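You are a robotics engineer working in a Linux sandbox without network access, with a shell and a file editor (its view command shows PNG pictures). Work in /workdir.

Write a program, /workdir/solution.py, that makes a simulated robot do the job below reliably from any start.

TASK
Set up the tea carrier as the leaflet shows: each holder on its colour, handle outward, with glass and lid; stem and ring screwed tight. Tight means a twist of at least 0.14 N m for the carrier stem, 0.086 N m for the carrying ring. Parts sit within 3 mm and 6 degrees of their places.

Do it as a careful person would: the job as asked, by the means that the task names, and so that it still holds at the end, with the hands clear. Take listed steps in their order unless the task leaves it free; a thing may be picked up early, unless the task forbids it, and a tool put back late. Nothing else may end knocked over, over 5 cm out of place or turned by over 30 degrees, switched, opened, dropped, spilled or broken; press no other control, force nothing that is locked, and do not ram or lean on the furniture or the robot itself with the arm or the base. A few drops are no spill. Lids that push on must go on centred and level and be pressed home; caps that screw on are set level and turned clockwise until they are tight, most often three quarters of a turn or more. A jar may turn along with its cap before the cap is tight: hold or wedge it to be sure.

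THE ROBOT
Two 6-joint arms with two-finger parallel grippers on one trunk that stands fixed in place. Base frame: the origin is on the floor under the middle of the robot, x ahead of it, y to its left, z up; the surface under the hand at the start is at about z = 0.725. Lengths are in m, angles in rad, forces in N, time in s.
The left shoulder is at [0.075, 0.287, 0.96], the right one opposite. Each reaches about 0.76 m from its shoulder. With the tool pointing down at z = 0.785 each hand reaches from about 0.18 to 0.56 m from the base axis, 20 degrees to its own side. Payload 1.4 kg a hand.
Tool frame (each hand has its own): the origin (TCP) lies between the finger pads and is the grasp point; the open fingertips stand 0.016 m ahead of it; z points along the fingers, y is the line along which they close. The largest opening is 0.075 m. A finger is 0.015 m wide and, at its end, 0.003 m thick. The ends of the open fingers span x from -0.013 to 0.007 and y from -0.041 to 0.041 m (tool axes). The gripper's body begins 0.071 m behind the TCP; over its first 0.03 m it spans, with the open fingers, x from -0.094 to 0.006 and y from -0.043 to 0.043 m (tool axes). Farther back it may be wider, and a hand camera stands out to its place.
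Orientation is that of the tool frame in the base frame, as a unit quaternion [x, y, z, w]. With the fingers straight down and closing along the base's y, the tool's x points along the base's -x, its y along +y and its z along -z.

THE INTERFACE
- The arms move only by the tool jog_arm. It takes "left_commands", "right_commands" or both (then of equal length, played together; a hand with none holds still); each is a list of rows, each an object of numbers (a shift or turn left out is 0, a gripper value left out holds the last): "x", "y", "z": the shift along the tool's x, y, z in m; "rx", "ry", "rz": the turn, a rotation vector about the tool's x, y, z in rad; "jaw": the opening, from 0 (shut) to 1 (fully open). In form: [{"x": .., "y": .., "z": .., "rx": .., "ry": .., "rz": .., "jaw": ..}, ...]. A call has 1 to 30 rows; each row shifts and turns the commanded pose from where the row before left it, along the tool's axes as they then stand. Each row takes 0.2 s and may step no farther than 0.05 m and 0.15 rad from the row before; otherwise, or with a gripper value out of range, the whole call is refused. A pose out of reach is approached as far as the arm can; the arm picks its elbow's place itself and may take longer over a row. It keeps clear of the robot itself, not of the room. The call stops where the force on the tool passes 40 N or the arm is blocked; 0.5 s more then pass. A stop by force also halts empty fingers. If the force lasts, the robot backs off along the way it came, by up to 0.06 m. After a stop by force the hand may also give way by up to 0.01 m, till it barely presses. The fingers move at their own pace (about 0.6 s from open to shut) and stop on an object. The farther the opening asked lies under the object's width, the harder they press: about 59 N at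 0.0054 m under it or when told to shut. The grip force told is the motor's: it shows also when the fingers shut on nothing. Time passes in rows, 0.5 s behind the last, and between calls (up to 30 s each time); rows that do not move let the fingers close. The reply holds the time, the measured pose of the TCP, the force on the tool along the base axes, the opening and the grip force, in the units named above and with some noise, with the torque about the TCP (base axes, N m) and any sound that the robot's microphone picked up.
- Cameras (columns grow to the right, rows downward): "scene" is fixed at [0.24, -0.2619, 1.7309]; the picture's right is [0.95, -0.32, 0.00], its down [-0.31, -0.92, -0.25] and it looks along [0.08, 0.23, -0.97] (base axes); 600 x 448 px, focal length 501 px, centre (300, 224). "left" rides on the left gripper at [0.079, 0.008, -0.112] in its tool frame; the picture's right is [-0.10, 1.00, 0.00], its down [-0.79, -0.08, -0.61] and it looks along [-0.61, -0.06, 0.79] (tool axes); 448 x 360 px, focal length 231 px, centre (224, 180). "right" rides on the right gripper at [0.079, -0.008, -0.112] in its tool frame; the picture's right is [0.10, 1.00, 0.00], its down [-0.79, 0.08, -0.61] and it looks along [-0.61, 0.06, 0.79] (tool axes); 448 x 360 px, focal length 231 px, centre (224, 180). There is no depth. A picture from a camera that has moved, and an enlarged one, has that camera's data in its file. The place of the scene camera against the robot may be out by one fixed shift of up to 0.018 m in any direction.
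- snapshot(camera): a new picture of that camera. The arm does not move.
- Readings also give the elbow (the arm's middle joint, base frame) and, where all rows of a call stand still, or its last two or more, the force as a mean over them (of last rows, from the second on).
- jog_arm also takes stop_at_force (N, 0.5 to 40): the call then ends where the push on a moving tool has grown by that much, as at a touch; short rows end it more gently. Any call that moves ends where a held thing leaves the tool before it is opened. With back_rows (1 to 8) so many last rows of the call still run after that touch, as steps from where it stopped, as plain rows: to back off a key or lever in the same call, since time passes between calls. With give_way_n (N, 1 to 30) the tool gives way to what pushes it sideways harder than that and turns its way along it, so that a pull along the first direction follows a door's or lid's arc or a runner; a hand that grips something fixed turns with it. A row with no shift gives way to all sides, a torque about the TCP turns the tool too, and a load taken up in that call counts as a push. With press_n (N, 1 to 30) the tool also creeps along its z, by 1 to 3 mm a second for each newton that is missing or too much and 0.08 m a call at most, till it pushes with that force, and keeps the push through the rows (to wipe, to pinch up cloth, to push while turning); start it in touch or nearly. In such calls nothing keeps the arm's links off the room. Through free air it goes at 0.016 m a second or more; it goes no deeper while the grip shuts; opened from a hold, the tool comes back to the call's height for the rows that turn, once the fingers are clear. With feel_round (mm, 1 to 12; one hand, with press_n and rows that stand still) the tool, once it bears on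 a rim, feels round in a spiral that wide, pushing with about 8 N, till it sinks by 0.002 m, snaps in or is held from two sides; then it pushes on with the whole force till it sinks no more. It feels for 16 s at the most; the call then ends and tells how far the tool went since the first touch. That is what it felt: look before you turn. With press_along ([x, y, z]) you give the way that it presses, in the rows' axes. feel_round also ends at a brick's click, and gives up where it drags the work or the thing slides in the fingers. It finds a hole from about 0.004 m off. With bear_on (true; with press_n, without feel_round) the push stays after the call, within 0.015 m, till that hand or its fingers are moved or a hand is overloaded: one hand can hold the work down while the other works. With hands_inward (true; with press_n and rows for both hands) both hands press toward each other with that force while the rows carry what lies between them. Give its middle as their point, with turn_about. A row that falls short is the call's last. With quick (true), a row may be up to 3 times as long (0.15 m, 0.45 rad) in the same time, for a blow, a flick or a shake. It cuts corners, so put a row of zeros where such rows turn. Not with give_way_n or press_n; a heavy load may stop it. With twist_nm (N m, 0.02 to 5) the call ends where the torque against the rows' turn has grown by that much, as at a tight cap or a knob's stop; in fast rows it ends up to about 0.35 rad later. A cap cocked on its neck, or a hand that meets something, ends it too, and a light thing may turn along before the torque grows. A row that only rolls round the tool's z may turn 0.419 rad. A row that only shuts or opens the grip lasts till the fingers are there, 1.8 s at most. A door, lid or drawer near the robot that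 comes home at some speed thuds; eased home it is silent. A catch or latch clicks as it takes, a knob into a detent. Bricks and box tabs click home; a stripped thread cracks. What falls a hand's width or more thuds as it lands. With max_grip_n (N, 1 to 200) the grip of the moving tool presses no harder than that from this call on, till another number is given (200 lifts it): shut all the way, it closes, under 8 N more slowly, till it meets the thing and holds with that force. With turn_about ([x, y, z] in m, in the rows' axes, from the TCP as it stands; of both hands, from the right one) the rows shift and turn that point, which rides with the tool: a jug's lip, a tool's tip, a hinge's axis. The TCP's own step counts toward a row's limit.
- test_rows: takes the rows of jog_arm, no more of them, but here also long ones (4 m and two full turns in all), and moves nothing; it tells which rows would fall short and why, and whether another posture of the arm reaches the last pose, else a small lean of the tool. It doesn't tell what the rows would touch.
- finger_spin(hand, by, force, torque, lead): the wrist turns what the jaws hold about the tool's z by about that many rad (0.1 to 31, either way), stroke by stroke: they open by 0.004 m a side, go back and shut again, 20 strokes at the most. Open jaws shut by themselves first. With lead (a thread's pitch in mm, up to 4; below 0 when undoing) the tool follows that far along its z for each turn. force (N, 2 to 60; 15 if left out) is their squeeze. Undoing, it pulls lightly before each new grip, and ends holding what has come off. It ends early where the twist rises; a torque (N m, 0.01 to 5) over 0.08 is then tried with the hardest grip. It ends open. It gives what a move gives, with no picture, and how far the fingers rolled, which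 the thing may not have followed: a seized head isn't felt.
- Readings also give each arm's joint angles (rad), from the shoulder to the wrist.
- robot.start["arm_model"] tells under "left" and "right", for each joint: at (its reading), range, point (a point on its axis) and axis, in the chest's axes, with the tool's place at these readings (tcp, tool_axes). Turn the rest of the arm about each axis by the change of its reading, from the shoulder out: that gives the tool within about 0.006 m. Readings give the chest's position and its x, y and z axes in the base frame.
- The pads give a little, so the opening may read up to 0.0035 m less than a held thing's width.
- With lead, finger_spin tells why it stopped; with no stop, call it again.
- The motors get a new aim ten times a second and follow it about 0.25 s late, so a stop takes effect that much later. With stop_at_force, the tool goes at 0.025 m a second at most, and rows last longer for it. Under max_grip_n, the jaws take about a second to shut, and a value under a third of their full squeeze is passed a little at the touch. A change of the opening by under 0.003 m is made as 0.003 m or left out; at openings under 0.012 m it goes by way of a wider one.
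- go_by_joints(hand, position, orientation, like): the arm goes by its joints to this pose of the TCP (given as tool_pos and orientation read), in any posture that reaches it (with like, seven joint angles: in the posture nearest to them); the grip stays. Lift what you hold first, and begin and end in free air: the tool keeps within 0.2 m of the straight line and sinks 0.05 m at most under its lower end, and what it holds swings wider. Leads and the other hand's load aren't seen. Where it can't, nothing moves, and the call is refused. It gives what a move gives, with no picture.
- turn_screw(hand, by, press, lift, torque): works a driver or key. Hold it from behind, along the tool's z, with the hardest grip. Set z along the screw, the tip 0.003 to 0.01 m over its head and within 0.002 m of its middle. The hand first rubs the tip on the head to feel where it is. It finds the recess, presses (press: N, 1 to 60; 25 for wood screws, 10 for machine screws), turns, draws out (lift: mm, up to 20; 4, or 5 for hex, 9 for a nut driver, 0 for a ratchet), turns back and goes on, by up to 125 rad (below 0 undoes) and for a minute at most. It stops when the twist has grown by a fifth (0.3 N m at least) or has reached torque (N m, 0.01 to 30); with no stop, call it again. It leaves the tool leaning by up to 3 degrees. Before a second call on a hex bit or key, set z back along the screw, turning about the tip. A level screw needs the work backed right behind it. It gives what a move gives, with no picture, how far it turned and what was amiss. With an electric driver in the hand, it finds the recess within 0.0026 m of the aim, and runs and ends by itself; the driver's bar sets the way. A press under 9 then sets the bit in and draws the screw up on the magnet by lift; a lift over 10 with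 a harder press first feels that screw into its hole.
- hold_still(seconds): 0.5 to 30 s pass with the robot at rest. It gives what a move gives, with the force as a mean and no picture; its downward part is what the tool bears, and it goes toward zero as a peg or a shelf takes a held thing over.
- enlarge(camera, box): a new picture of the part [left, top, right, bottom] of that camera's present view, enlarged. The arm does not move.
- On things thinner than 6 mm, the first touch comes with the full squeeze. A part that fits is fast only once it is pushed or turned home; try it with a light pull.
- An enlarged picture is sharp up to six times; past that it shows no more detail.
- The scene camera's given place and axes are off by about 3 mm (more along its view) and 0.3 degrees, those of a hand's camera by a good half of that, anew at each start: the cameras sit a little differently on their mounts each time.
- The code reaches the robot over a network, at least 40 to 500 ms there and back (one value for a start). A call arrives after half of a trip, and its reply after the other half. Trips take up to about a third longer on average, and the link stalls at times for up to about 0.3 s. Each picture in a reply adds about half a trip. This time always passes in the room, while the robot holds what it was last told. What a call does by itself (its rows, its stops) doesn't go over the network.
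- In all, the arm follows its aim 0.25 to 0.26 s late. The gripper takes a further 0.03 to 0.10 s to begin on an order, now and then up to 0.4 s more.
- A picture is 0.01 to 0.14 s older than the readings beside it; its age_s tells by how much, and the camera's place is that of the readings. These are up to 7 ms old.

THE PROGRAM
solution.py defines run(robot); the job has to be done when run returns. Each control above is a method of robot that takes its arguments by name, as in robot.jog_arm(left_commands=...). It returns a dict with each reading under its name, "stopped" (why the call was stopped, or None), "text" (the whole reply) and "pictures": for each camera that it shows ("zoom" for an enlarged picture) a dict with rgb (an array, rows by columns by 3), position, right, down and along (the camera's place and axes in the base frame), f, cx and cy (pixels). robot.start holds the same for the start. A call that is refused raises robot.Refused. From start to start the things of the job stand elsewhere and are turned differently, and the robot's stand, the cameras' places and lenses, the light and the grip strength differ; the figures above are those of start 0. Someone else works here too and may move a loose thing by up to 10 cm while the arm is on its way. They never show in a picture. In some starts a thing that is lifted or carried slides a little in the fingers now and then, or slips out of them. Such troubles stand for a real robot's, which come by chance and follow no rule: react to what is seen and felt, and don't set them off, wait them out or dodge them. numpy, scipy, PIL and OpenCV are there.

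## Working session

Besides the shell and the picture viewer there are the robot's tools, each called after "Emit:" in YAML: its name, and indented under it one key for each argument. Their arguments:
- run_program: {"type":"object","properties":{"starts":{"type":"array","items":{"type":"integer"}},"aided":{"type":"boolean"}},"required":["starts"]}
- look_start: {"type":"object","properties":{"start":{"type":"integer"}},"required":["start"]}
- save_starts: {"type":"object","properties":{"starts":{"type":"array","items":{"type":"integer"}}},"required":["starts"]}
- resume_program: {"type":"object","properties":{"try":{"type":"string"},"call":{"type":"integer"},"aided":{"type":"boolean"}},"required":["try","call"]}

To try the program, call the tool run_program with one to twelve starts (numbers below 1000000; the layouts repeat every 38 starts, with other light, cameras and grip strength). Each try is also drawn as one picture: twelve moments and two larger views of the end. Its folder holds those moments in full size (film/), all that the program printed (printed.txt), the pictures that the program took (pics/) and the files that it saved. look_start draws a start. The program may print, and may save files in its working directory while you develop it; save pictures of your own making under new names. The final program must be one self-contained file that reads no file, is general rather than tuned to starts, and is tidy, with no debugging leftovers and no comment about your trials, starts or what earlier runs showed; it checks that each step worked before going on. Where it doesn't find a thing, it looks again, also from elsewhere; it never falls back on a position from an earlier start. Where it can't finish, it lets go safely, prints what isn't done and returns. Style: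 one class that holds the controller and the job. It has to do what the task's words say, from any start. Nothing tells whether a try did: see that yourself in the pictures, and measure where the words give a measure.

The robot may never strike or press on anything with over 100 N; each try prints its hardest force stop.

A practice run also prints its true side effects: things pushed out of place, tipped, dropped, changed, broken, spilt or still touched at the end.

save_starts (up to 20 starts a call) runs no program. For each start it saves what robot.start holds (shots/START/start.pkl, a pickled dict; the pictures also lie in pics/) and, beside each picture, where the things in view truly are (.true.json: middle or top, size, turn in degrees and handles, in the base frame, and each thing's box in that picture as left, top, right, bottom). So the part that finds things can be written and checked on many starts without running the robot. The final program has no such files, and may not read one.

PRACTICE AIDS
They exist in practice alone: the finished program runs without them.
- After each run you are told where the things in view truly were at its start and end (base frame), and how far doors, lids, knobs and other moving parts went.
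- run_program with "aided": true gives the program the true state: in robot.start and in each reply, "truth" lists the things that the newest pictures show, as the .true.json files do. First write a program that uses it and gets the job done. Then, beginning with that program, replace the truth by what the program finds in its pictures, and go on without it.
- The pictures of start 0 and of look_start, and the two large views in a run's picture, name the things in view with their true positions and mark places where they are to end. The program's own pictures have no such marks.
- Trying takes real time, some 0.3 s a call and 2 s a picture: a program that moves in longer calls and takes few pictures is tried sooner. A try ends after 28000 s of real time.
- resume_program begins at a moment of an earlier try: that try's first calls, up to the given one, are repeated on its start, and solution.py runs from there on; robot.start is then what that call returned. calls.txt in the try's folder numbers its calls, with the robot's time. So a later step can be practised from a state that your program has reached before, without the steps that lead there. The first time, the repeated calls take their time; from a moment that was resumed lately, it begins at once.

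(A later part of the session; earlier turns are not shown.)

```bash
cd /workdir; cat src/c_pictures.py src/d_room.py
```

```text
# ---------------------------------------------------------------- pictures

def camera_pose(picture):
    pose = shift(picture["position"])
    pose[:3, :3] = Rotation.from_matrix(np.c_[picture["right"], picture["down"], picture["along"]]).as_matrix()
    return pose


def project(view, points):
    local = moved(inv(view.pose), points)
    return local[..., :2] / np.maximum(local[..., 2:], 0.01) * view.f + view.centre


def sample(image, pixels):
    pixels = np.clip(pixels, -1e4, 1e4).astype(np.float32)
    values = cv2.remap(image, np.atleast_2d(pixels[..., 0]), np.atleast_2d(pixels[..., 1]), cv2.INTER_LINEAR)
    return values.reshape(pixels.shape[:-1] + image.shape[2:])


def edge_directions(tone, faint):
    """Doubled direction of the edges as two channels, of length 1 where they are well over faint."""
    dx, dy = (cv2.Scharr(tone, -1, 1 - k, k, scale=1 / 32) for k in (0, 1))
    xx, yy, xy = (np.einsum("ijk,ijk->ij", a, b) for a, b in ((dx, dx), (dy, dy), (dx, dy)))
    return np.dstack([xx - yy, 2 * xy]) / (xx + yy + faint ** 2)[..., None]


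def doubled(normals):
    return np.stack([normals[..., 0] ** 2 - normals[..., 1] ** 2, 2 * normals[..., 0] * normals[..., 1]], -1)


def edges_in_view(view, kind, pose, screens, framed=True):
    """Edge points and tangents, in its own frame, that the view should show of a part at this pose."""
    eye = moved(inv(pose), view.pose[:3, 3])
    spacing = max(1.2 * MM, 3 * norm(eye) / view.f)
    points, tangents = (np.vstack(part) for part in zip(*[outline(body, eye, spacing) for body in SHAPES[kind]]))
    placed = moved(pose, points)
    shown = (sample(view.free, project(view, placed)) > 0) | (not framed)
    for bodies, where, seen_from in ((SHAPES[kind], points, eye), (screens, placed, view.pose[:3, 3])):
        for body in bodies:
            if shown.any() and not body.clear:
                shown[shown] = ~hidden_by(body, where[shown], seen_from)
    return Item(points=points[shown], tangents=tangents[shown])


def pixels_of(view, edges, pose):
    """Pixels and normals of a part's edges."""
    pixels = project(view, moved(pose, edges.points))
    along = project(view, moved(pose, edges.points + 0.1 * MM * edges.tangents)) - pixels
    return pixels, unit(along)[:, ::-1] * [-1, 1]


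def agreement(view, pixels, normals):
    """How well an outline lies on the picture's edges. A short one counts for less."""
    return (sample(view.edges, pixels) * doubled(normals)).sum() / (len(pixels) + 12) if len(pixels) else 0.0


def offset_scores(view, pixels, normals, reach):
    """How well an outline lies on edges, for each shift by up to reach pixels."""
    low, high = np.round(pixels.min(0)).astype(int), np.round(pixels.max(0)).astype(int)
    stencil = np.zeros((*(high - low + 1)[::-1], 2), np.float32)
    np.add.at(stencil, tuple((np.round(pixels).astype(int) - low).T[::-1]), doubled(normals) / len(pixels))
    field = cv2.warpAffine(view.edges, np.c_[np.eye(2), reach - low], (high - low + 2 * reach + 1).tolist(), flags=cv2.INTER_NEAREST)
    return cv2.matchTemplate(field, stencil, cv2.TM_CCORR)


def best_offset(view, pixels, normals, spread):
    """The shift in the picture that lays an outline on edges best, and how well it does."""
    reach = int(np.clip(3 * spread, 2, 60))
    score = offset_scores(view, pixels, normals, reach)
    offsets = np.dstack(np.meshgrid(*[np.arange(-reach, reach + 1)] * 2))
    best = np.argmax(score - 0.015 * (offsets ** 2).sum(-1) / spread ** 2)
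    return offsets.reshape(-1, 2)[best], score.flat[best]


def nearest_edges(view, pixels, normals, spread):
    """Offset along the normals to the likeliest picture edge, and that edge's weight."""
    steps = np.arange(-np.ceil(2 * spread) - 1, np.ceil(2 * spread) + 1.1, 0.5)
    line = pixels[:, None] + steps[:, None] * normals[:, None]
    rows = [sample(view.tone, line + side * normals[:, None, ::-1] * [-1, 1]) for side in (-1.2, 0, 1.2)]
    mean = sum(rows) / 3
    across = norm(mean[:, 2:] - mean[:, :-2], axis=2)
    before, peak, after, steps = across[:, :-2], across[:, 1:-1], across[:, 2:], steps[2:-2]
    strength = np.maximum(peak - 0.6 * norm(rows[2] - rows[0], axis=2)[:, 2:-2], 0)
    weight = np.where((peak >= before) & (peak > after), strength / (strength + 0.025), 0)
    best = np.arange(len(pixels)), (weight * np.exp(-0.5 * (steps / spread) ** 2)).argmax(1)
    offset = steps + 0.25 * (before - after) / np.minimum(before - 2 * peak + after, -1e-9)
    return np.clip(offset[best], -3 * spread, 3 * spread), weight[best]


def level_grid(low, high, cell, height):
    x, y = np.meshgrid(np.arange(low[0], high[0], cell), np.arange(low[1], high[1], cell))
    return np.dstack([x, y, np.full(x.shape, TABLE + height)])


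def tray_by_colour(view):
    """The tray's rough pose, from the triangle of its red, green and blue sockets."""
    cell = 3 * MM
    grid = level_grid((0.05, -0.5), (0.75, 0.5), cell, 8 * MM)
    pixels = project(view, grid)
    tone = sample(view.tone, pixels) * sample(view.free, pixels)[..., None]
    purity = (tone - np.maximum(np.roll(tone, 1, 2), np.roll(tone, 2, 2))) / (tone + 0.1)
    purity = cv2.blur(np.clip(purity / np.float32([0.35, 0.22, 0.25]), 0, 1), (15, 15))
    best = Item(score=0.45, pose=None)
    for yaw in np.arange(0, 360, 3) * DEGREE:
        steps = np.round((spin(2, yaw) @ SOCKETS[[0, 2, 3]])[:, 1::-1, 3] / cell).astype(int)
        seen = np.array([np.roll(purity[..., k], -step, (0, 1)) for k, step in enumerate(steps)])
        score = (seen.min(0) + seen.mean(0)) / 2 * (seen.min(0) > 0.4)
        if score.max() > best.score:
            best = Item(score=score.max(), pose=shift(grid.reshape(-1, 3)[score.argmax()] - 8 * MM * UP) @ spin(2, yaw))
    return best.pose


def from_above(views, low, high, height):
    """Mean tone and edge directions of the views, laid on a level plane in cells of 1 mm."""
    size = np.ceil((np.array(high) - low) / MM).astype(int)
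    total = np.zeros((size[1], size[0], 6), np.float32)
    coarse = level_grid(low, high, 0.01, height)
    for view in views:
        rows, columns = np.nonzero(sample(view.free, project(view, coarse)))
        if len(rows):
            first, last = np.maximum([columns.min() - 1, rows.min() - 1], 0) * 10, np.minimum(np.array([columns.max() + 1, rows.max() + 1]) * 10, size)
            plane = inv(view.pose) @ shift(np.r_[low + first * MM, TABLE + height])
            lens = np.array([[view.f, 0, view.centre[0]], [0, view.f, view.centre[1]], [0, 0, 1]])
            warp = lens @ (plane[:3, [0, 1, 3]] * [MM, MM, 1])
            tone, free = (cv2.warpPerspective(image, warp, (last - first).tolist(), flags=cv2.INTER_LINEAR | cv2.WARP_INVERSE_MAP)
                          for image in (view.tone, view.free))
            layers = np.dstack([tone, edge_directions(tone, 0.008), np.ones_like(free)])
            total[first[1]:last[1], first[0]:last[0]] += layers * free[..., None]
    return total[..., :3] / (total[..., 5:] + 1e-6), total[..., 3:5] / np.maximum(total[..., 5:], 1)


def circle_kernel(radius):
    offsets = np.dstack(np.meshgrid(*[np.arange(-int(radius) - 2, int(radius) + 3)] * 2))
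    band = np.maximum(1 - abs(norm(offsets, axis=2) - radius), 0)
    return band / band.sum(), doubled(unit(offsets))


def circle_score(edges, radius):
    """How well the edges round each cell follow a circle of that radius (in cells)."""
    band, directions = circle_kernel(radius)
    return sum(cv2.filter2D(edges[..., k], -1, band * directions[..., k]) for k in (0, 1))


def painted(tone, paint):
    """How well each cell's colour lies within the paint's ranges of green to red and of blue to green."""
    ratios = (tone[..., 1:] + 0.01) / (tone[..., :2] + 0.01)
    low, high = np.array(PAINTS[paint], np.float32).T
    return np.clip(1 + np.minimum(ratios - low, high - ratios).min(-1) / 0.05, 0, 1) * (tone.max(-1) > 0.05)


def look_score(look, levels, paint):
    """How much each cell looks like the middle of a part. Levels holds the table from above, by height."""
    radius, height = look.painted_circle
    coat = cv2.filter2D(painted(levels[height][0], paint), -1, circle_kernel(radius)[0])
    return np.mean([circle_score(levels[z][1], r) for r, z in look.circles], 0) * np.minimum(0.2 + 1.3 * coat, 1)


def leaflet_foot(tone, low, tray):
    """Pose of the middle of the leaflet's lower edge: the start of a wide white sheet beyond the tray."""
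    white, best = painted(tone, "white"), Item(score=60, pose=None)
    for yaw in np.arange(-30, 31) * DEGREE:
        frame = shift(tray) @ spin(2, yaw)
        grid = moved(frame, level_grid((0.1, -0.5), (0.55, 0.5), 2 * MM, -TABLE))
        strip = sample(white, (grid[..., :2] - low) / MM)
        step = np.roll(cv2.blur(strip, (9, 1)), -6, 1) - np.roll(cv2.blur(strip, (5, 1)), 3, 1)
        score = cv2.blur(step, (1, 211), borderType=cv2.BORDER_CONSTANT) * 211
        if score.max() > best.score:
            best = Item(score=score.max(), pose=shift(grid.reshape(-1, 3)[score.argmax()]) @ spin(2, yaw))
    return best.pose


def peaks(score, count, apart):
    """Columns and rows of the highest peaks."""
    score, found = score.copy(), []
    for _ in range(count):
        found.append(cv2.minMaxLoc(score)[3])
        cv2.circle(score, found[-1], apart, -9, -1)
    return found


def halved(view):
    """The view at half its size, in which outlines need to fit only roughly."""
    edges, free, paint = (cv2.resize(image, None, fx=0.5, fy=0.5, interpolation=cv2.INTER_AREA) for image in (view.edges, view.free, view.paint))
    return Item(pose=view.pose, f=view.f / 2, centre=view.centre / 2 - 0.25, free=free, paint=paint,
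                edges=edges / (norm(edges, axis=2, keepdims=True) + 0.2))


def paint_at(views, points):
    return np.mean([sample(view.paint, project(view, points)) for view in views], 0)


def scan(views, kind, attitudes, around, reach, taken):
    """For each attitude of a part, the place within reach of around where it fits the views best.

    The part has to rest on the table or be close to one of the solids that are taken."""
    corners = surface_points(SOLIDS[kind])
    centred, attitudes = shift(-corners[:, 2].mean() * UP), shift(-attitudes[:, :3, 3]) @ attitudes
    steps = np.arange(-reach, reach, max(2 * MM, reach / 15))
    grid = around + np.stack(np.meshgrid(steps, steps, steps, indexing="ij")[::-1], -1).reshape(len(steps), -1, 3)
    pixels, room = [project(view, grid) for view in views], distance_to(taken, grid)
    propped, weight = room < norm(moved(centred, corners), axis=1).max(), (room > 0) * (1 + paint_at(views, grid))
    for attitude in attitudes @ centred:
        lowest = grid[:, 0, 2] + moved(attitude, corners)[:, 2].min() - TABLE
        middle = around + UP * steps[abs(lowest).argmin()] * (reach > 0.02)
        pose, total = shift(middle) @ attitude, np.zeros(room.shape)
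        for view, places in zip(views, pixels):
            offsets = places - project(view, middle)
            most = int(min(abs(offsets).max(), 200)) + 2
            scores = offset_scores(view, *pixels_of(view, edges_in_view(view, kind, pose, (), False), pose), most)
            total += sample(cv2.dilate(scores, np.ones((3, 3))), offsets + most)
        total *= weight * (lowest[:, None] > -7 * MM) * (propped | (lowest[:, None] < 5 * MM))
        middle = grid.reshape(-1, 3)[total.argmax()]
        yield Item(score=total.max(), middle=middle, pose=shift(middle) @ attitude)


def fallen_poses(views, kind, point, taken):
    """The likeliest poses, where its paint shows, of a part that has come to rest anyhow near a point on the table."""
    def best(fits):
        return max(fits, key=lambda fit: fit.score)

    def refined(fit, step, reach):
        turns = product((0, -step, step), repeat=3) if step else [(0, 0, 0)]
        return best(scan(views, kind, np.array([nudged(fit.pose, np.r_[0, 0, 0, turn]) for turn in turns]), fit.middle, reach, taken))

    tiles = point + np.array(list(product((-0.09, 0, 0.09), (-0.09, 0, 0.09), [0.05])))
    cube, small = np.array(list(product(np.linspace(-0.045, 0.045, 10), repeat=3))), [halved(view) for view in views]
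    rough = [scan(small, kind, FALLS.get(kind, TUMBLED), tile, 0.046, taken) for tile in tiles if paint_at(small, tile + cube).max() > 0.3]
    fits = sorted((refined(best(fits), 0, 0.014) for fits in zip(*rough)), key=lambda fit: -fit.score)[:4]
    for step in (6 * DEGREE, 3 * DEGREE, 2 * DEGREE):
        fits = [refined(fit, step, 0.006) for fit in fits]
    return [fit.pose for fit in fits if paint_at(views, fit.middle[None])[0] > 0.3]


# ---------------------------------------------------------------- room to move

def cylinder(low, high, radius, pose=np.eye(4)):
    return Item(pose=pose @ shift(MM * UP * (low + high) / 2), half=MM * np.array([radius, (high - low) / 2]))


def box(low, high, pose=np.eye(4)):
    return Item(pose=pose @ shift(MM * np.add(low, high) / 2), half=MM * np.subtract(high, low) / 2)


LEAFLET_SLOPE = spin(1, -60 * DEGREE)
SOLIDS = {
    "tray": [cylinder(0, 12, 104), cylinder(12, 18, 4)],
    "holder": [cylinder(0, 36, 24), box((24, -3, 10), (42, 3, 35))],
    "glass": [cylinder(0, 40, 21), cylinder(40, 78, 25.5)],
    "lid": [cylinder(0, 9, 27), cylinder(9, 12, 17), cylinder(12, 27, 7)],
    "bowl": [cylinder(0, 30, 28)],
    "cover": [cylinder(0, 8, 29), cylinder(8, 20, 10)],
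    "stem": [cylinder(0, 36, 11), cylinder(36, 112, 5.5), cylinder(112, 125, 14), cylinder(125, 180, 4)],
    "ring": [cylinder(0, 12, 11.2), cylinder(-3, 3, 19, shift((0, 0, 0.033)) @ spin(0, np.pi / 2))],
    "block": [cylinder(0, 38, 43)],
    "leaflet": [box((0, -215, -150), (305, 215, 2), LEAFLET_SLOPE)],
}
STAND = [box((-200, -435, 797), (174, 435, 863))] + [cylinder(-100, 260, 75, shift(at)) for at in SHOULDERS.values()]


def gripper_balls(opening):
    """Balls (x, y, z, radius) that enclose the gripper and its camera, in the tool frame."""
    finger = []
    for z in (16, 11, 5, -2, -10, -19, -29, -39, -50, -60):
        back = np.interp(z, (-60, -45, -25, 16), (-94, -60, -40, -13))
        for x in np.linspace(7, back, int((7 - back) / (14 - z / 2.5)) + 3):
            finger += [(x, opening / MM / 2 + y, z, 0) for y in (0, 3 + (16 - z) * 17 / 76)]
    body = [(x, y, -88, 17) for x, y in product((-80, -56, -32, -8), (-36, -12, 12, 36))]
    wrist = [(-44, 0, -125, 32), (-44, 0, -160, 32), (-44, 0, -200, 38), (-100, 0, -190, 42), (-80, 0, -120, 22)]
    camera = [(79, -12, -112, 15), (79, 12, -112, 15)] + [(x, 0, -112, 8) for x in (0, 15, 30, 45, 60)]
    return MM * np.vstack([finger, np.array(finger) * [1, -1, 1, 1], body, wrist, camera])


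def surface_points(solids):
    points = []
    for solid in solids:
        if len(solid.half) == 3:
            local = np.array(list(product((-1, 1), repeat=3))) * solid.half
        else:
            rim = solid.half[0] * heading(np.arange(0, 6.28, min(0.8, 0.01 / solid.half[0])))
            local = np.vstack([rim + z * UP for z in np.linspace(-1, 1, int(solid.half[1] / 0.01) + 2) * solid.half[1]])
        points.append(moved(solid.pose, local))
    return np.vstack(points)


def distance_to(solids, points, far=0.05):
    """Distance from each point to the nearest solid, negative inside. Points come in rows of near neighbours."""
    least = np.full(points.shape[:-1], far + 0.045)
    low, high = points.min(-2), points.max(-2)
    for solid in solids:
        middle = solid.pose[:3, 3]
        near = norm(np.clip(middle, low, high) - middle, axis=-1) < norm(solid.half) + far + 0.045
        if near.any():
            local = abs((points[near] - middle) @ solid.pose[:3, :3])
            if len(solid.half) == 2:
                local = np.stack([np.hypot(local[..., 0], local[..., 1]), local[..., 2]], -1)
            beyond = local - solid.half
            least[near] = np.minimum(least[near], norm(np.maximum(beyond, 0), axis=-1) + np.minimum(beyond.max(-1), 0))
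    return least


# ---------------------------------------------------------------- grasps

YAWS, TILTS = np.arange(0, 360, 10) * DEGREE, np.r_[-90, -40:66:5, 75, 90] * DEGREE
TURNED = np.add.outer(range(len(YAWS)), range(len(YAWS))) % len(YAWS)
CLOCKWISE = TURNED[-np.arange(19)]
RISE, LOW = 0.045, 0.022
STRETCHED = -47 * DEGREE
LEAST_SLIDE = DEGREE * np.array([0.6, 1.5, 1.5, 1.5, 1.2, 1.2])


def grip_for(kind, tips, top, width, widest, depth, press=4, proud=3, rest=np.eye(4), yaws=range(len(YAWS)), body=None):
    """The grasps of a part that has the pose rest on the table, by yaw and tilt.

    In mm: to what height the fingertips reach down from what top, the part's width there and at most above,
    how deep it sinks into its place, how far it is pressed on, how proud of its seat it may seem to stop and,
    if its turn matters, the radius of its round body."""
    bite = MM * np.c_[-3 + 7 * np.clip(TILTS / 0.8, -1, 1), 0 * TILTS, 12 + 0 * TILTS]
    poses = pointing(*np.meshgrid(YAWS, TILTS, indexing="ij")) @ shift(-bite)
    lowest = moved(poses, MM * np.array([(7, 0, 16), (-13, 0, 16)]))[..., 2].min(-1)
    poses[..., 2, 3] += tips * MM - lowest
    poses = inv(rest) @ poses
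    balls = np.vstack([gripper_balls((widest + more) * MM) for more in (6, 16)])
    gaps = (distance_to(SOLIDS[kind], moved(poses, balls[:, :3])) - balls[:, 3]).min(-1)
    usable = (gaps > 2 * MM) & np.isin(range(len(YAWS)), yaws)[:, None]
    return Item(poses=poses, costs=np.where(usable, (TILTS / 0.6) ** 2, np.inf), rest=rest, width=width * MM,
                height=moved(inv(rest), (tips + 8) * MM * UP)[2], hover=(top - tips + 4) * MM,
                wide=(widest + 16) * MM, loose=(widest + 8) * MM, depth=depth * MM, press=press * MM, proud=proud * MM,
                axis=abs(rest[2, :3]).argmax(), body=body and body * MM)


GRIPS = {
    "holder": grip_for("holder", 15, 36, 48, 48, 8, body=27),
    "glass": grip_for("glass", 54, 78, 49, 51, 32, proud=6),
    "lid": grip_for("lid", 15.5, 27, 14, 14, 2.5, press=1.5, proud=3.5),
    "stem": grip_for("stem", 109, 125, 28, 28, 5.5),
    "bowl": grip_for("bowl", 8, 30, 56, 56, 55),
    "cover": grip_for("cover", 10.5, 20, 20, 20, 30),
    "ring": grip_for("ring", 25, 52, 38, 38, 6, yaws=(9, 27), body=12),
}
LYING_RING = grip_for("ring", 0.5, 24, 38, 38, 6, rest=LYING, body=21)
# Of the parts that screw on: the grasps for turning, how high over its seat the thread starts, and the twist to
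# reach (N m). The ring is best taken by its flat faces, square or a little ahead, else across its loop.
THREADS = {
    "stem": Item(grip=GRIPS["stem"], start=4 * MM, twist=0.27),
    "ring": Item(grip=grip_for("ring", 25, 52, 38, 38, 0, yaws=(0, 9, 15, 16, 17, 18, 27, 33, 34, 35)), start=5 * MM, twist=0.22),
}
THREADS["ring"].grip.costs[[9, 27]] += 1.5


def drag_for(height, pressed):
    """Poses in which the shut fingers drag a part: hooked into it at that height (mm), or pressed on its top.

    For pressing, the fingertips' edge has to be level, and the soft arm has to aim well below it."""
    yaws, tilts = (np.arange(0, end, 5 if pressed else 10) * DEGREE for end in (360, 75))
    rolls = (-np.pi / 2, np.pi / 2) if pressed else YAWS[::3]
    tools = np.array([pointing(yaw, 5 * DEGREE + tilt) @ spin(2, roll) for yaw, tilt, roll in product(yaws, tilts, rolls)])
    tools = tools @ shift((0.003, 0, -0.016))
    tools[:, 2, 3] += height * MM + 0.01 * abs(tools[:, 2, 0]) + 0.003 * abs(tools[:, 2, 1])
    return Item(tools=tools, press=(16 if pressed else 2) * MM)


DRAGS = {"holder": drag_for(25, False), "lid": drag_for(24, True), "bowl": drag_for(19, False),
         "cover": drag_for(17, True), "ring": drag_for(-1, False)}
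```

```bash
cd /workdir; cat src/e_filter.py
```

```text
# ---------------------------------------------------------------- the job

def spreads(across, height, lean, yaw):
    """Standard deviations of a pose, from mm and degrees."""
    return np.array([across * MM, across * MM, height * MM, lean * DEGREE, lean * DEGREE, yaw * DEGREE])


# Spread of each joint's error: offset, give per N m, half its play, and what varies with posture.
JOINT_ERRORS = DEGREE * np.array([[1.5, 1.5, 1.5, 3.0, 3.0, 3.0], [0.0, 0.1, 0.15, 0.6, 0.6, 0.3],
                                  [0.15, 0.03, 0.03, 0.05, 0.1, 0.1], [0.04, 0.05, 0.07, 0.08, 0.08, 0.08]])
WIDEST = 0.075
ROUGH, FINE = (8, 6, 4, 3, 2, 1.5, 1, 1), (3, 2, 1.5, 1, 1)
SIGHT = np.array([-np.sin(0.28), 0, np.cos(0.28)])


class TeaCarrierJob:
    def __init__(self, robot):
        self.robot, self.random = robot, np.random.default_rng(0)
        self.state, self.covariance = np.zeros(0), np.zeros((0, 0))
        self.arms = [self.add_arm(name) for name in SHOULDERS]
        self.note(robot.start)
        for arm in self.arms:
            picture = robot.start["pictures"][arm.name]
            arm.lens = Item(f=picture["f"], centre=np.array([picture["cx"], picture["cy"]]),
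                            size=np.array(np.shape(picture["rgb"])[1::-1]))
            arm.camera = self.add_frame(arm, inv(arm.reading) @ camera_pose(picture), spreads(1.5, 1.5, 0.2, 0.2))
            arm.grip = self.add_frame(arm, np.eye(4), np.zeros(6))
        self.things, self.footings = [], []
        self.tray, self.leaflet, self.block = map(self.add_thing, ("tray", "leaflet", "block"))
        self.parts = []
        for kind, height in SEAT_HEIGHTS.items():
            seats = zip(COLOURS, SOCKETS) if kind in ("holder", "glass", "lid") else [(None, np.eye(4))]
            self.parts += [self.add_thing(kind, colour, shift(height * MM * UP) @ seat) for colour, seat in seats]
        self.stem, self.ring = self.parts[15], self.parts[18]

    # ------------------------------------------------------------ estimate

    def add_unknowns(self, spread):
        self.state = np.r_[self.state, 0 * spread]
        self.covariance = block_diag(self.covariance, np.diag(spread ** 2))
        return slice(len(self.state) - len(spread), len(self.state))

    def add_frame(self, parent, pose, spread, **more):
        return Item(parent=parent, pose=pose, slot=self.add_unknowns(spread), joints=None, **more)

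    def add_arm(self, name):
        return Item(name=name, parent=self.add_frame(None, shift(SHOULDERS[name]), spreads(4, 4, 0.3, 0.1)),
                    slot=self.add_unknowns(JOINT_ERRORS.ravel()), joints=None, play=np.zeros(6), held=None, parked=False, snags=[])

    def add_thing(self, kind, colour=None, seat=None):
        thing = self.add_frame(None, shift((0.4, 0, TABLE)), np.zeros(6), kind=kind, seat=seat, grip=GRIPS.get(kind),
                               paint=COATS.get(kind, colour), found=False, done=False, support=0.0, tries=0,
                               name="%s for the %s place" % (kind, colour) if colour else kind)
        self.things.append(thing)
        return thing

    def known(self):
        return [thing for thing in self.things if thing.found]

    def reset(self, frame, parent, pose, spread):
        """Starts afresh on a frame's pose, which is given relative to the parent."""
        frame.parent, frame.pose = parent, pose
        self.state[frame.slot] = self.covariance[frame.slot] = self.covariance[:, frame.slot] = 0
        self.loosen(frame, spread)

    def loosen(self, frame, spread):
        self.covariance[frame.slot, frame.slot] += np.diag(spread ** 2)

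    @staticmethod
    def error_terms(arm, joints):
        return np.hstack([np.eye(6), np.diag(gravity_torques(joints)), np.diag(arm.play), np.eye(6)])

    def pose(self, frame, within=None):
        """A frame's pose in the room or within another frame. An arm's frame is its tool."""
        if frame is None:
            return np.eye(4)
        own = nudged(frame.pose, self.state[frame.slot]) if frame.joints is None else links(self.true_joints(frame))[-1]
        pose = self.pose(frame.parent) @ own
        return pose if within is None else inv(self.pose(within)) @ pose

    def twist_slope(self, frame):
        """How a frame's twist in the room depends on the unknowns."""
        if frame is None:
            return np.zeros((6, len(self.state)))
        above, slope = self.pose(frame.parent), self.twist_slope(frame.parent)
        if frame.joints is None:
            axes = above[:3, :3]
            slope[:, frame.slot] = np.block([[axes, np.cross(self.pose(frame)[:3, 3], axes.T).T], [0 * axes, axes]])
        else:
            slope[:, frame.slot] = joint_twists(above @ links(self.true_joints(frame))) @ frame.terms
        return slope

    def slope_between(self, frame, other):
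        """How the frame's shift and turn against the other depend on the unknowns."""
        slope = self.twist_slope(frame) - self.twist_slope(other)
        slope[:3] += np.cross(slope[3:].T, self.pose(frame)[:3, 3]).T
        return slope

    def suggest(self, frame, other, pose, spread):
        """Corrects the estimate by word that the frame, as judged from the other, has this pose in the room."""
        slope = self.slope_between(frame, other)
        link = self.covariance @ slope.T
        gain = link @ inv(slope @ link + np.diag(spread ** 2))
        self.state += gain @ change_between(self.pose(frame), pose)
        self.covariance -= gain @ link.T

    def note(self, reply):
        """Takes in the readings of a reply."""
        self.reply = reply
        for arm in self.arms:
            arm.reading = shift(reply[arm.name + "_tool_pos"])
            arm.reading[:3, :3] = Rotation.from_quat(reply[arm.name + "_orientation"]).as_matrix()
            arm.opening = reply[arm.name + "_opening"]
            joints = joints_for(inv(arm.parent.pose) @ arm.reading)
            step = joints - (joints if arm.joints is None else arm.joints)
            arm.play = np.clip(arm.play + step / [0.002, 0.01, 0.01, 0.01, 0.01, 0.01], -1, 1)
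            arm.joints, arm.terms = joints, self.error_terms(arm, joints)
            kept, varying = np.exp(-norm(step) / 0.3), np.arange(arm.slot.stop - 6, arm.slot.stop)
            self.state[varying] *= kept
            self.covariance[varying] *= kept
            self.covariance[:, varying] *= kept
            self.covariance[varying, varying] += (1 - kept ** 2) * JOINT_ERRORS[-1] ** 2

    # ------------------------------------------------------------ seeing

    def picture(self, arm, middle=None, zoom=1.0):
        """A view from the arm's camera, enlarged round the pixel middle."""
        if zoom < 1.1:
            return self.make_view(arm, self.robot.snapshot(camera=arm.name)["pictures"][arm.name])
        half = arm.lens.size / zoom / 2
        middle = np.clip(middle, half, arm.lens.size - half)
        reply = self.robot.enlarge(camera=arm.name, box=np.r_[middle - half, middle + half].tolist())
        return self.make_view(arm, reply["pictures"]["zoom"])

    def make_view(self, arm, picture):
        tone = cv2.GaussianBlur(np.sqrt(np.asarray(picture["rgb"], np.float32) / 255), (0, 0), 0.7)
        view = Item(arm=arm, tone=tone, f=picture["f"], centre=np.array([picture["cx"], picture["cy"]]) - 0.5,
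                    pose=self.pose(arm.camera, arm), free=np.zeros(tone.shape[:2], np.uint8))
        view.free[3:-3, 3:-3] = 1
        for hull in gripper_hulls(arm.opening):
            margins = np.vstack([hull + 1.5 * MM * side for side in np.r_[np.eye(3), -np.eye(3)]])
            cv2.fillConvexPoly(view.free, cv2.convexHull(project(view, margins).astype(np.int32)), 0)
        view.edges = edge_directions(tone, 0.008) * view.free[..., None]
        view.pose = self.pose(arm.camera)
        return view

    def screens(self, view, thing, pose):
        """The opaque bodies of other things that may stand between the camera and the thing at this pose."""
        eye, corners = view.pose[:3, 3], moved(pose, surface_points(SOLIDS[thing.kind]))
        bodies = [Item(**{**vars(body), "pose": place @ body.pose}) for other in self.known() if other is not thing
                  for place in [self.pose(other)] for body in SHAPES.get(other.kind, ()) if not body.clear]
        return [body for body in bodies if may_hide(body, corners, eye)]

    def trace(self, view, thing):
        pose = self.pose(thing)
        return Item(thing=thing, **vars(edges_in_view(view, thing.kind, pose, self.screens(view, thing, pose))))

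    def lay_over(self, view, trace):
        """Puts a trace where the present estimate has it in the picture."""
        trace.pose = self.pose(trace.thing)
        trace.slope = self.slope_between(trace.thing, view.arm.camera)
        trace.range = norm(trace.pose[:3, 3] - view.pose[:3, 3])
        trace.pixels, trace.normals = pixels_of(view, trace, trace.pose)

    def weigh(self, view, trace, offset, spread):
        """What the picture's edges tell about a trace's pose: information, pull, and the noise of the whole."""
        found, weight = nearest_edges(view, trace.pixels + offset, trace.normals, spread)
        trace.support = np.mean(weight * np.exp(-0.5 * found ** 2))
        weight = weight / np.hypot(1, found / spread) / (0.7 + spread)
        points = moved(trace.pose, trace.points)
        local = moved(inv(view.pose), points)
        gradient = np.c_[trace.normals, -(trace.normals * local[:, :2]).sum(1) / local[:, 2]] * view.f / local[:, 2:]
        gradient = gradient @ view.pose[:3, :3].T
        rows = np.c_[gradient, np.cross(points - trace.pose[:3, 3], gradient)] * weight[:, None]
        size = points.std(0).max() + MM
        depth = (trace.pose[:3, 3] - view.pose[:3, 3]) * 0.1 * MM / size
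        noise = np.diag(np.repeat([0.1 * MM, 0.15 * MM / size], 3) ** 2)
        noise[:3, :3] += np.outer(depth, depth)
        return rows.T @ rows, rows.T @ ((found + trace.normals @ offset) * weight), noise

    def guess(self, view, thing):
        """A random state that the estimate allows, as far as it bears on the thing's place in the view."""
        slope = self.slope_between(thing, view.arm.camera)
        link = self.covariance @ slope.T
        root = np.linalg.cholesky(slope @ link + 1e-8 * np.eye(6))
        return self.state + link @ inv(root.T) @ self.random.normal(0, 1.4, 6)

    def match(self, view, things, rounds, guess):
        """Corrects the estimate by a view, begun from a guess. Each thing's support tells how well it shows."""
        before, self.state = self.state, guess
        view.pose = self.pose(view.arm.camera)
        for thing in things:
            thing.support = 0.0
        traces = [trace for trace in (self.trace(view, thing) for thing in things) if len(trace.points) >= 15]
        for count, spread in enumerate(rounds if traces else ()):
            facts = []
            for trace in traces:
                self.lay_over(view, trace)
                offset = np.zeros(2)
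                if count == 0:
                    doubt = np.sqrt(np.trace(trace.slope[:3] @ self.covariance @ trace.slope[:3].T) / 2)
                    offset = best_offset(view, trace.pixels, trace.normals, doubt * view.f / trace.range + 0.5)[0]
                facts.append(self.weigh(view, trace, offset, spread))
            slope = np.vstack([trace.slope for trace in traces])
            informations, pulls, noises = zip(*facts)
            information, link = block_diag(*informations), self.covariance @ slope.T
            gain = link @ inv(np.eye(len(slope)) + information @ (slope @ link + block_diag(*noises)))
            self.state = before + gain @ (np.concatenate(pulls) + information @ slope @ (self.state - before))
            view.pose = self.pose(view.arm.camera)
        seen = [trace for trace in traces if trace.support > LEAST_SUPPORT[trace.thing.kind]]
        if not traces or len(seen) < len(traces):
            self.state = before
            traces.sort(key=lambda trace: trace.support / LEAST_SUPPORT[trace.thing.kind])
            return seen and self.match(view, [trace.thing for trace in traces[1:]], rounds, guess)
        covariance = self.covariance - gain @ information @ link.T
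        self.covariance = (covariance + covariance.T) / 2
        for trace in seen:
            trace.thing.support = trace.support
        return seen

    def fit_turn(self, view, part, span):
        """Turns a part about its round body, by up to span degrees, till its handle or hub lies on edges."""
        if not part.grip.body or not part.support:
            return
        rest, pose, scores = part.grip.rest, self.pose(part), []
        turns, screens = inv(rest) @ spin(2, np.arange(-span, span) * DEGREE) @ rest, self.screens(view, part, pose)
        for row in turns.reshape(-1, 10, 4, 4):
            edges = edges_in_view(view, part.kind, pose @ row[5], screens)
            outer = norm(moved(rest, edges.points)[:, :2], axis=1) > part.grip.body
            edges = Item(points=edges.points[outer], tangents=edges.tangents[outer])
            scores += [agreement(view, *pixels_of(view, edges, pose @ turn)) for turn in row]
        self.scores = np.array(scores) #DEV
        if max(scores) > max(0.38, 1.1 * scores[span]):
            self.say("  turned", part.name, np.argmax(scores) - span, round(max(scores), 2), round(scores[span], 2)) #DEV
            part.pose = part.pose @ turns[np.argmax(scores)]

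    def follow(self, view, things, frame, spread, guesses, doubt=0.12):
        """Matches things that ride on a frame which may have shifted by about spread. Returns whether any shows.

        An outline can lock on the wrong edges, so the match is also begun from so many random guesses."""
        state, covariance, outcomes = self.state, self.covariance, []
        for count in range(2 + guesses):
            self.state, self.covariance, share = state.copy(), covariance.copy(), min(count, 1)
            self.loosen(frame, share * spread)
            seen = self.match(view, things, ROUGH if count else FINE, self.guess(view, things[0]) if count > 1 else state)
            outcomes.append(Item(worth=sum(trace.support * len(trace.points) for trace in seen) * (1 - doubt * share),
                                 state=self.state, covariance=self.covariance, supports=[thing.support for thing in things]))
        best = max(outcomes, key=lambda outcome: outcome.worth)
        self.state, self.covariance = best.state, best.covariance
        view.pose = self.pose(view.arm.camera)
        for thing, support in zip(things, best.supports):
            thing.support = support
        return best.worth > 0
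```

```bash
cd /workdir; cat src/f_moving.py src/g_survey.py
```

```text
    # ------------------------------------------------------------ moving

    def true_joints(self, arm, tool=None):
        """The arm's true joint angles, now or for tool poses."""
        if tool is None:
            return arm.joints + arm.terms @ self.state[arm.slot]
        return joints_for(inv(self.pose(arm.parent)) @ tool)

    def tool_at(self, arm, joints):
        return self.pose(arm.parent) @ links(joints)[..., -1, :, :]

    def limits(self, arm):
        offsets = self.state[arm.slot][:6]
        return np.maximum(JOINT_LOW + offsets, JOINT_LOW - [1, 1, 0.1, 1, 1, 1]) + 0.035, JOINT_HIGH + offsets - 0.035

    def slack(self, arm, joints):
        """How far the joints are within their limits."""
        low, high = self.limits(arm)
        return np.minimum(joints - low, high - joints).min(-1)

    def obstacles(self, *but):
        """The solids of all known things that no hand holds."""
        left_out = [id(thing) for thing in but + tuple(arm.held for arm in self.arms)]
        return [Item(pose=pose @ solid.pose, half=solid.half) for thing in self.known() if id(thing) not in left_out
                for pose in [self.pose(thing)] for solid in SOLIDS[thing.kind]]

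    def clearance(self, arm, joints, opening, obstacles, load=None):
        """Least gap between the arm, with its load, and the table or the obstacles, for each row of joints."""
        chain = self.pose(arm.parent) @ links(joints)
        balls = gripper_balls(opening)
        if load is not None:
            points = moved(self.pose(load, arm), surface_points(SOLIDS[load.kind]))
            balls = np.vstack([balls, np.c_[points, np.zeros(len(points))]])
        points = moved(chain[:, -1], balls[:, :3])
        heights = points[..., 2] - TABLE + 0.012 * (balls[:, 3] == 0)
        gaps = np.minimum(distance_to(obstacles + STAND, points), heights) - balls[:, 3]
        forearm = np.linspace(chain[:, 2, :3, 3], chain[:, 3, :3, 3], 7, axis=1)
        return np.minimum(gaps.min(1), distance_to(obstacles, forearm).min(1) - 0.045)

    def jog(self, arm, path, opening=None, still=1, **options):
        """Takes the arm through rows of true joint angles. Returns why it stopped, if it did."""
        aims = []
        for joints in path:
            read = joints - arm.terms @ self.state[arm.slot]
            aims.append(arm.parent.pose @ links(joints - self.error_terms(arm, read) @ self.state[arm.slot])[-1])
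        rows = []
        for start, end in zip([arm.reading] + aims, aims):
            step = change_between(np.eye(4), inv(start) @ end)
            count = int(max(norm(step[:3]) / 0.048, norm(step[3:]) / 0.145)) + 1
            rows += [dict(zip(("x", "y", "z", "rx", "ry", "rz"), (step / count).tolist())) for _ in range(count)]
        rows += [{"x": 0.0} for _ in range(still)]
        if opening is not None:
            rows[0]["jaw"] = float(np.clip(opening / WIDEST, 0, 1))
        for first in range(0, len(rows), 30):
            self.note(self.robot.jog_arm(**{arm.name + "_commands": rows[first:first + 30]}, **options))
            if self.reply["stopped"]:
                break
        return self.reply["stopped"]

    def move(self, arm, path, **options):
        if self.jog(arm, path, **options):
            raise RuntimeError("the %s arm was stopped: %s" % (arm.name, self.reply["stopped"]))

    def line(self, arm, goal, step=0.015):
        """Joint rows along the straight line from where the tool is to the goal."""
        start = self.pose(arm)
        change = change_between(start, goal)
        count = int(max(norm(change[:3]) / step, norm(change[3:]) / 0.1)) + 1
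        return self.true_joints(arm, np.array([nudged(start, change * (k + 1) / count) for k in range(count)]))

    def way_up(self, arm, height):
        """Joint rows that take the tool straight up. It leans outward as far as the arm's limits demand."""
        now, heights = self.true_joints(arm), np.linspace(0, height, int(abs(height) / (6 * MM)) + 2)
        tools = [nudged(self.pose(arm), np.r_[0, 0, 0, lean * heading(now[0] - np.pi / 2)]) for lean in np.arange(0, 0.5, 0.01)]
        joints = self.true_joints(arm, shift(np.outer(heights, UP))[:, None] @ tools)
        return joints[range(len(heights)), (self.slack(arm, joints) > min(self.slack(arm, now), 0) - 0.005).argmax(1)][1:]

    def rise(self, arm, height):
        self.move(arm, self.way_up(arm, height))

    def rise_clear(self, arm, least, opening):
        """Rises by least or more, till the hand at that opening and its load are clear of the things round them."""
        rows = np.vstack([self.true_joints(arm), self.way_up(arm, 0.09)])
        high_enough = np.linspace(0, 0.09, len(rows)) >= least
        last = np.argmax(np.minimum(self.clearance(arm, rows, opening, self.obstacles(), arm.held), 0.012) + high_enough)
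        if last:
            self.move(arm, rows[1:last + 1])

    def through(self, arm, stations):
        """Joint rows that pass the stations, evenly and with short steps of the tool."""
        rows = []
        for start, end in zip(stations, stations[1:]):
            tools = self.tool_at(arm, np.linspace(start, end, 5))
            length = norm(np.diff(tools[:, :3, 3], axis=0), axis=1).sum()
            rows += list(np.linspace(start, end, int(max(length / 0.025, abs(end - start).max() / 0.11)) + 2)[1:])
        return np.array(rows)

    def low_way(self, arm, ends, obstacles):
        """Stations between two postures, along which the load stays as low as the things beneath it allow."""
        first, last = self.tool_at(arm, ends)[:, :3, 3]
        count = int(max(norm((last - first)[:2]) / 0.02, abs(ends[1] - ends[0]).max() / 0.15)) + 3
        tools = self.tool_at(arm, np.linspace(*ends, count))
        tools[:, :3, 3] = np.linspace(first, last, count)
        heights = self.clearance_below(arm, tools)
        aside, height = np.array(list(product(np.linspace(-0.06, 0.06, 7), np.arange(LOW, max(heights.max(), 0.11) + 0.04, 0.013)))).T
        offsets = np.outer(aside, unit(np.cross(UP, last - first))) + np.outer(height, UP)
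        joints = self.true_joints(arm, shift(offsets - heights[:, None, None] * UP) @ tools[:, None])
        gaps = self.clearance(arm, joints.reshape(-1, 6), arm.opening, obstacles, arm.held).reshape(count, -1)
        costs = height + 20 * np.maximum(0.02 - gaps, 0) + 9 * (self.slack(arm, joints) < 0)
        costs[[0, -1]] += 99 * abs(aside) + 3 * abs(height - heights[[0, -1], None])
        steps, origins = 60 * ((offsets[:, None] - offsets) ** 2).sum(-1), []
        for k in range(1, count):
            origins.append((costs[k - 1] + steps).argmin(1))
            costs[k] += (costs[k - 1] + steps).min(1)
        cells = [costs[-1].argmin()]
        for origin in origins[::-1]:
            cells.insert(0, origin[cells[0]])
        self.say("  low", (height[cells] * 1e3).round().astype(int), (aside[cells] * 100).round().astype(int), round(gaps[range(count), cells].min() * 1e3)) #DEV
        return joints[range(count), cells]

    def route(self, arm, goal):
        """A free way to the goal's joint angles: low with a load, else up, across and down, else bent at random."""
        start, obstacles = self.true_joints(arm), self.obstacles()
        ends = np.array([start, goal])
        least = min(self.clearance(arm, ends, arm.opening, obstacles, arm.held).min() - 2 * MM, 0.012)

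        def judged(stations):
            stations = np.clip(stations, *self.limits(arm))
            rows = self.through(arm, [start, *stations, goal])
            gaps = self.clearance(arm, np.vstack([rows, (rows[1:] + rows[:-1]) / 2]), arm.opening, obstacles, arm.held)
            cost = (np.maximum(0.025 - gaps, 0) ** 2).sum() * 1e4 + 3e3 * max(least - gaps.min(), 0) + 0.05 * len(rows)
            return Item(stations=stations, rows=rows, cost=cost, gap=gaps.min())

        tools = self.tool_at(arm, ends)
        heights, ways = self.clearance_below(arm, tools), [self.low_way(arm, ends, obstacles)] if arm.held else []
        if heights.min() > 0.1 or norm(tools[0, :2, 3] - tools[1, :2, 3]) < 0.04:
            ways.append(np.array([(start + goal) / 2]))
        for back, height in product((0, 0.06, 0.14), (0.085, 0.11, 0.14, 0.2, 0.25)):
            raised = shift(np.outer(np.maximum(height - heights, 0), UP)) @ tools
            ways.append(self.true_joints(arm, np.r_[raised, shift(-back * heading(ends[:, 0])) @ raised][[0, 2, 3, 1]]))
        best = judged(ways[0])
        for count in range(1, 500):
            if best.gap > least:
                break
            bend = self.random.normal(0, 0.15, best.stations.shape) * (self.random.random(best.stations.shape) < 0.15)
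            best = min(best, judged(ways[count] if count < len(ways) else best.stations + bend), key=lambda way: way.cost)
        if count > len(ways) or (arm.held and count > 1): self.say("ROUTE", count, best.gap, least) #DEV
        if best.gap < min(least, 3 * MM):
            raise RuntimeError("no free way for the %s arm" % arm.name)
        return best.rows

    def clearance_below(self, arm, tools):
        """Height over the table of the lowest point of the gripper and its load."""
        points = gripper_balls(arm.opening)
        lowest = (moved(tools, points[:, :3])[..., 2] - points[:, 3]).min(-1)
        if arm.held:
            load = moved(self.pose(arm.held, arm), surface_points(SOLIDS[arm.held.kind]))
            lowest = np.minimum(lowest, moved(tools, load)[..., 2].min(-1))
        return lowest - TABLE

    def travel(self, arm, goal, opening=0.0):
        """Goes to the goal's joint angles, once the other arm is out of the way. An empty hand opens that far."""
        for other in self.arms:
            if other is not arm:
                self.park(other)
        arm.parked = False
        before = arm.opening
        if not arm.held and abs(before - opening) > 3 * MM:
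            self.rise_clear(arm, 0, opening)
            self.jog(arm, [], opening)
            if arm.opening > 1.1 * opening + 1.5 * MM:
                self.jog(arm, [], max(before, arm.opening + 0.01))
                self.rise(arm, LOW)
                raise RuntimeError("something is between the %s fingers" % arm.name)
        self.move(arm, self.route(arm, goal))

    def park(self, arm):
        if not arm.parked:
            outward = np.sign(SHOULDERS[arm.name][1]) * 0.9
            rest = shift(SHOULDERS[arm.name] + 0.25 * heading(outward) + 0.06 * UP) @ pointing(outward, 0)
            self.jog(arm, self.route(arm, self.true_joints(arm, rest)), still=0)
            arm.parked = True

    def vantages(self, arm, point, distances, lowest=0.1):
        """Postures from which the camera sees the point past the fingers, with the view's slant and length."""
        toward = bearing(point - SHOULDERS[arm.name])
        yaw, tilt, distance = np.array(list(product(toward + np.linspace(-1.8, 1.8, 13), np.arange(-0.45, 1, 0.15), distances))).T
        tools = pointing(yaw, tilt)
        sight = tools[:, :3, :3] @ SIGHT
        tools = shift(point - distance[:, None] * sight) @ tools @ shift(-arm.camera.pose[:3, 3])
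        joints = self.true_joints(arm, tools)
        keep = (self.slack(arm, joints) > 0.05) & (self.clearance_below(arm, tools) > lowest)
        if keep.any():
            keep[keep] = self.clearance(arm, joints[keep], arm.opening, self.obstacles(), arm.held) > 0.025
        return Item(joints=joints[keep], tools=tools[keep], sight=sight[keep], slant=np.arccos(-sight[keep, 2]), distance=distance[keep])

    def look_at(self, arm, point, breadth):
        """A view, from where the arm is, that shows about that breadth round the point."""
        whole = Item(pose=self.pose(arm.camera), f=arm.lens.f, centre=arm.lens.centre)
        pixels = project(whole, point + breadth / 2 * np.r_[np.eye(3), -np.eye(3)])
        zoom = min((arm.lens.size / np.ptp(pixels, axis=0)).min(), 6)
        return self.picture(arm, (pixels.min(0) + pixels.max(0)) / 2, zoom)

    # ------------------------------------------------------------ finding things

    def overview(self, arm, point):
        """A view from high above of the table round the point."""
        options = self.vantages(arm, point, (0.33, 0.38, 0.43, 0.5), lowest=0.22)
        cost = options.slant + 0.3 * abs(options.joints[:, 5]) + 3 * options.distance + 99 * (options.tools[:, 0, 3] > 0.5)
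        if not len(cost) or cost.min() > 99:
            return None
        self.travel(arm, options.joints[cost.argmin()])
        whole = Item(pose=self.pose(arm.camera), f=arm.lens.f, centre=arm.lens.centre)
        return self.picture(arm, project(whole, point), 2)

    def views_round(self, point, count):
        """Yields views of a point from sides as different as can be, by the arm that is nearer."""
        arm = min(self.arms, key=lambda arm: norm(point - SHOULDERS[arm.name]))
        options, sights = self.vantages(arm, point, (0.33, 0.38, 0.44), lowest=0.2), [-UP]
        for _ in range(min(count, len(options.joints))):
            apart = norm(options.sight[:, None] - sights, axis=2).min(1)
            best = np.argmax(apart - 1.5 * np.maximum(options.slant - 0.45, 0) - options.distance)
            sights.append(options.sight[best])
            self.travel(arm, options.joints[best])
            yield self.look_at(arm, point, 0.25)

    def on_tray(self):
        return [thing for thing in self.known() if thing is self.tray or thing.parent is self.tray]

    def find_tray(self, arm):
        """Finds the tray by its red, green and blue sockets or near where it was, and corrects the estimate on it."""
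        for x, y in [self.pose(self.tray)[:2, 3], (0.28, 0), (0.52, 0), (0.4, -0.2), (0.4, 0.2), (0.25, -0.2), (0.25, 0.2)]:
            view = self.overview(arm, np.array([x, y, TABLE]))
            pose, saved = view and tray_by_colour(view), (self.state.copy(), self.covariance.copy())
            if pose is not None:
                if not self.tray.found:
                    self.reset(self.tray, None, pose, spreads(30, 0.2, 0.1, 10))
                self.suggest(self.tray, arm.camera, pose, spreads(4, 20, 10, 4))
            elif not (view and self.tray.found and any(part.done for part in self.parts)):
                continue
            if self.follow(view, [self.tray], self.tray, np.zeros(6), 12, 0):
                self.tray.found = True
                return
            self.state, self.covariance = saved
        raise RuntimeError("the tray was not found")

    def calibrate(self, arm):
        """Looks at the tray from postures as different as can be."""
        visited, good = [self.true_joints(arm)], 0
        while good < 7:
            if len(visited) > 14:
                raise RuntimeError("the %s camera does not show the tray" % arm.name)
            middle = self.pose(self.tray)[:3, 3]
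            options = self.vantages(arm, middle, (0.3, 0.34, 0.4), lowest=0.21)
            apart = norm((options.joints[:, None] - visited) * [2, 1, 1, 1, 2, 0.6], axis=2).min(1)
            apart -= 2 * np.maximum(apart - 0.4 - 0.4 * good, 0) + 9 * (options.tools[:, 0, 3] > 0.5) + 9 * (options.slant > 0.8)
            visited.append(options.joints[apart.argmax()])
            self.travel(arm, visited[-1])
            good += self.follow(self.look_at(arm, middle, 0.25), [self.tray], self.tray, np.zeros(6), 12, 0)

    def survey(self):
        """Looks over the whole table for the leaflet and the parts."""
        views, low, high = [], np.array([0.1, -0.6]), np.array([0.86, 0.6])
        for arm in self.arms:
            for k, y in enumerate(np.sign(SHOULDERS[arm.name][1]) * np.array([0.085, 0.285, 0.485])):
                views += [self.overview(arm, np.array([x, y, TABLE])) for x in (0.22, 0.39, 0.56, 0.73)[::(-1) ** k]]
        views = [view for view in views if view]
        foot = leaflet_foot(from_above(views, low, high, 0)[0], low, self.pose(self.tray)[:3, 3])
        if foot is not None:
            self.leaflet.pose, self.leaflet.found = foot, True
        self.recognise(views, self.parts, low, high, 0.3)
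        for part in self.parts:
            part.found = part.merit > 0.5
        self.footings = [self.pose(thing)[:2, 3] for thing in self.known() if thing is not self.leaflet]

    def evidence(self, views, part, poses):
        """The one of several poses close together at which the views show the part best, and how well they do."""
        total, count = np.zeros(len(poses)), np.full(len(poses), 30)
        corners = moved(poses[0], surface_points(SOLIDS[part.kind]))
        for view in views:
            if sample(view.free, project(view, corners)).mean() > 0.25:
                screens, scale = self.screens(view, part, poses[0]), view.f / norm(poses[0][:3, 3] - view.pose[:3, 3])
                for k, pose in enumerate(poses):
                    edges = edges_in_view(view, part.kind, pose, screens)
                    if len(edges.points) >= 15:
                        total[k] += len(edges.points) * best_offset(view, *pixels_of(view, edges, pose), MM * scale)[1]
                        count[k] += len(edges.points)
        best = np.argmax(total - 0.3 * count)
        return Item(pose=poses[best], merit=total[best] / count[best])

    def register(self, part, pose, spread):
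        """Notes a part as found at a pose in the room."""
        part.found, part.grip = True, LYING_RING if part is self.ring and pose[2, 2] < 0.7 else GRIPS[part.kind]
        self.reset(part, None, pose, spread)

    def recognise(self, views, parts, low, high, least):
        """Looks for parts as they stand on the table between two corners. Their merit tells how well they show."""
        levels = {}
        for part in parts:
            part.merit = 0.0
        for look, part in ((look, part) for look in LOOKS for part in parts if part.kind == look.kind):
            levels = {z: levels.get(z) or from_above(views, low, high, z * MM) for z in {z for _, z in look.circles}}
            score = look_score(look, levels, part.paint)
            others = self.obstacles(self.block if part is self.stem else part)
            taken = distance_to(others, level_grid(low, high, 4 * MM, 5 * MM)) < 0.012
            score[cv2.resize(taken.astype(np.uint8), None, fx=4, fy=4)[:score.shape[0], :score.shape[1]] > 0] = 0
            for cell in peaks(score, 4, 12):
                if score[cell[::-1]] > max(0.15, 0.7 * score.max()):
                    fit = self.evidence(views, part, shift(np.r_[low + MM * np.array(cell), TABLE]) @ look.attitudes)
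                    merit = (2 * fit.merit + score[cell[::-1]]) / 3
                    self.say(part.name, len(look.attitudes), cell, score[cell[::-1]], merit) #DEV
                    if merit > max(part.merit, least):
                        part.merit = merit
                        spread = spreads(3, 2.3, 3.3, 4) if part.kind in THREADS else spreads(3, 0.3, 0.3, 4)
                        self.register(part, fit.pose, spread)
            if part is self.stem and part.found:
                self.block.pose, self.block.found = shift(np.r_[moved(part.pose, 0.035 * UP)[:2], TABLE]), True

    def unexplained(self, view, part):
        """The view without the leaflet's print and the edges of other things, and with a map of the part's paint."""
        edges = view.edges.copy()
        for thing in self.known():
            trace = thing is not part and thing.kind in SHAPES and self.trace(view, thing)
            if trace and len(trace.points) >= 15:
                pixels, normals = pixels_of(view, trace, self.pose(thing))
                pixels, along = pixels + best_offset(view, pixels, normals, 2)[0], 3.5 * normals[:, ::-1] * [-1, 1]
                cv2.polylines(edges, np.round(np.stack([pixels - along, pixels + along], 1)).astype(np.int32), False, (0, 0), 2)
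        if self.leaflet.found:
            sheet = moved(self.pose(self.leaflet) @ LEAFLET_SLOPE, np.array(list(product((0.01, 0.15), (-0.2, 0.2), [0]))))
            cv2.fillConvexPoly(edges, cv2.convexHull(project(view, sheet).astype(np.int32)), (0, 0))
        paint = cv2.dilate(cv2.blur(painted(view.tone, part.paint), (5, 5)), np.ones((15, 15)))
        return Item(**{**vars(view), "edges": edges, "paint": np.maximum(paint, 0.4 * (part.paint == "clear"))})

    def seek(self, point):
        """Looks closely round a point for the parts that were there or are missing, however they lie."""
        views, foot = list(self.views_round(point + 0.02 * UP, 4)), np.r_[point[:2], TABLE]
        near = [part for part in self.parts if part.found and not part.done and norm(self.pose(part)[:3, 3] - point) < 0.09]
        parts = [part for part in near if self.evidence(views, part, [self.pose(part)]).merit < 0.62]
        parts += [part for part in self.parts if not part.found]
        for part in parts:
            part.found = False
        self.recognise(views, parts, foot[:2] - 0.15, foot[:2] + 0.15, 0.42)
        for part in parts:
            if part.merit < 0.56:
                bare = [self.unexplained(view, part) for view in views]
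                heights = (0, 2.5 * MM, 5 * MM) if part.kind in THREADS else [0]
                seats = [self.pose(self.tray) @ shift(height * UP) @ part.seat for height in heights]
                for pose in fallen_poses(bare, part.kind, foot, self.obstacles(part)) + seats:
                    turned = part.kind == "holder" or (part is self.ring and pose[2, 2] > 0.95)
                    fit = self.evidence(bare, part, pose @ TURNS[:None if turned else 1])
                    self.say("FALLEN", part.name, brief(fit.pose), round(fit.merit, 2), round(part.merit, 2)) #DEV
                    if fit.merit > max(part.merit + 0.08, LEAST_FALLEN[part.kind]):
                        part.merit = fit.merit - 0.08
                        self.register(part, fit.pose, spreads(3, 3, 5, 5))
            self.say("SOUGHT", part.name, part.found, round(part.merit, 2), brief(self.pose(part))) #DEV

    def find(self, part):
        """Seeks a part where it last was and at its seat, and then all over the table."""
        last, seat = self.pose(part)[:3, 3], (self.pose(self.tray) @ part.seat)[:3, 3]
        for spots in ([np.r_[last[:2], TABLE], seat], product((0.25, 0.42, 0.59, 0.75), np.linspace(-0.45, 0.45, 6), [TABLE])):
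            for spot in sorted(map(np.array, spots), key=lambda spot: norm(spot - last)):
                self.seek(spot)
                if part.found:
                    return
        raise LookupError("the %s was not found" % part.name)
```

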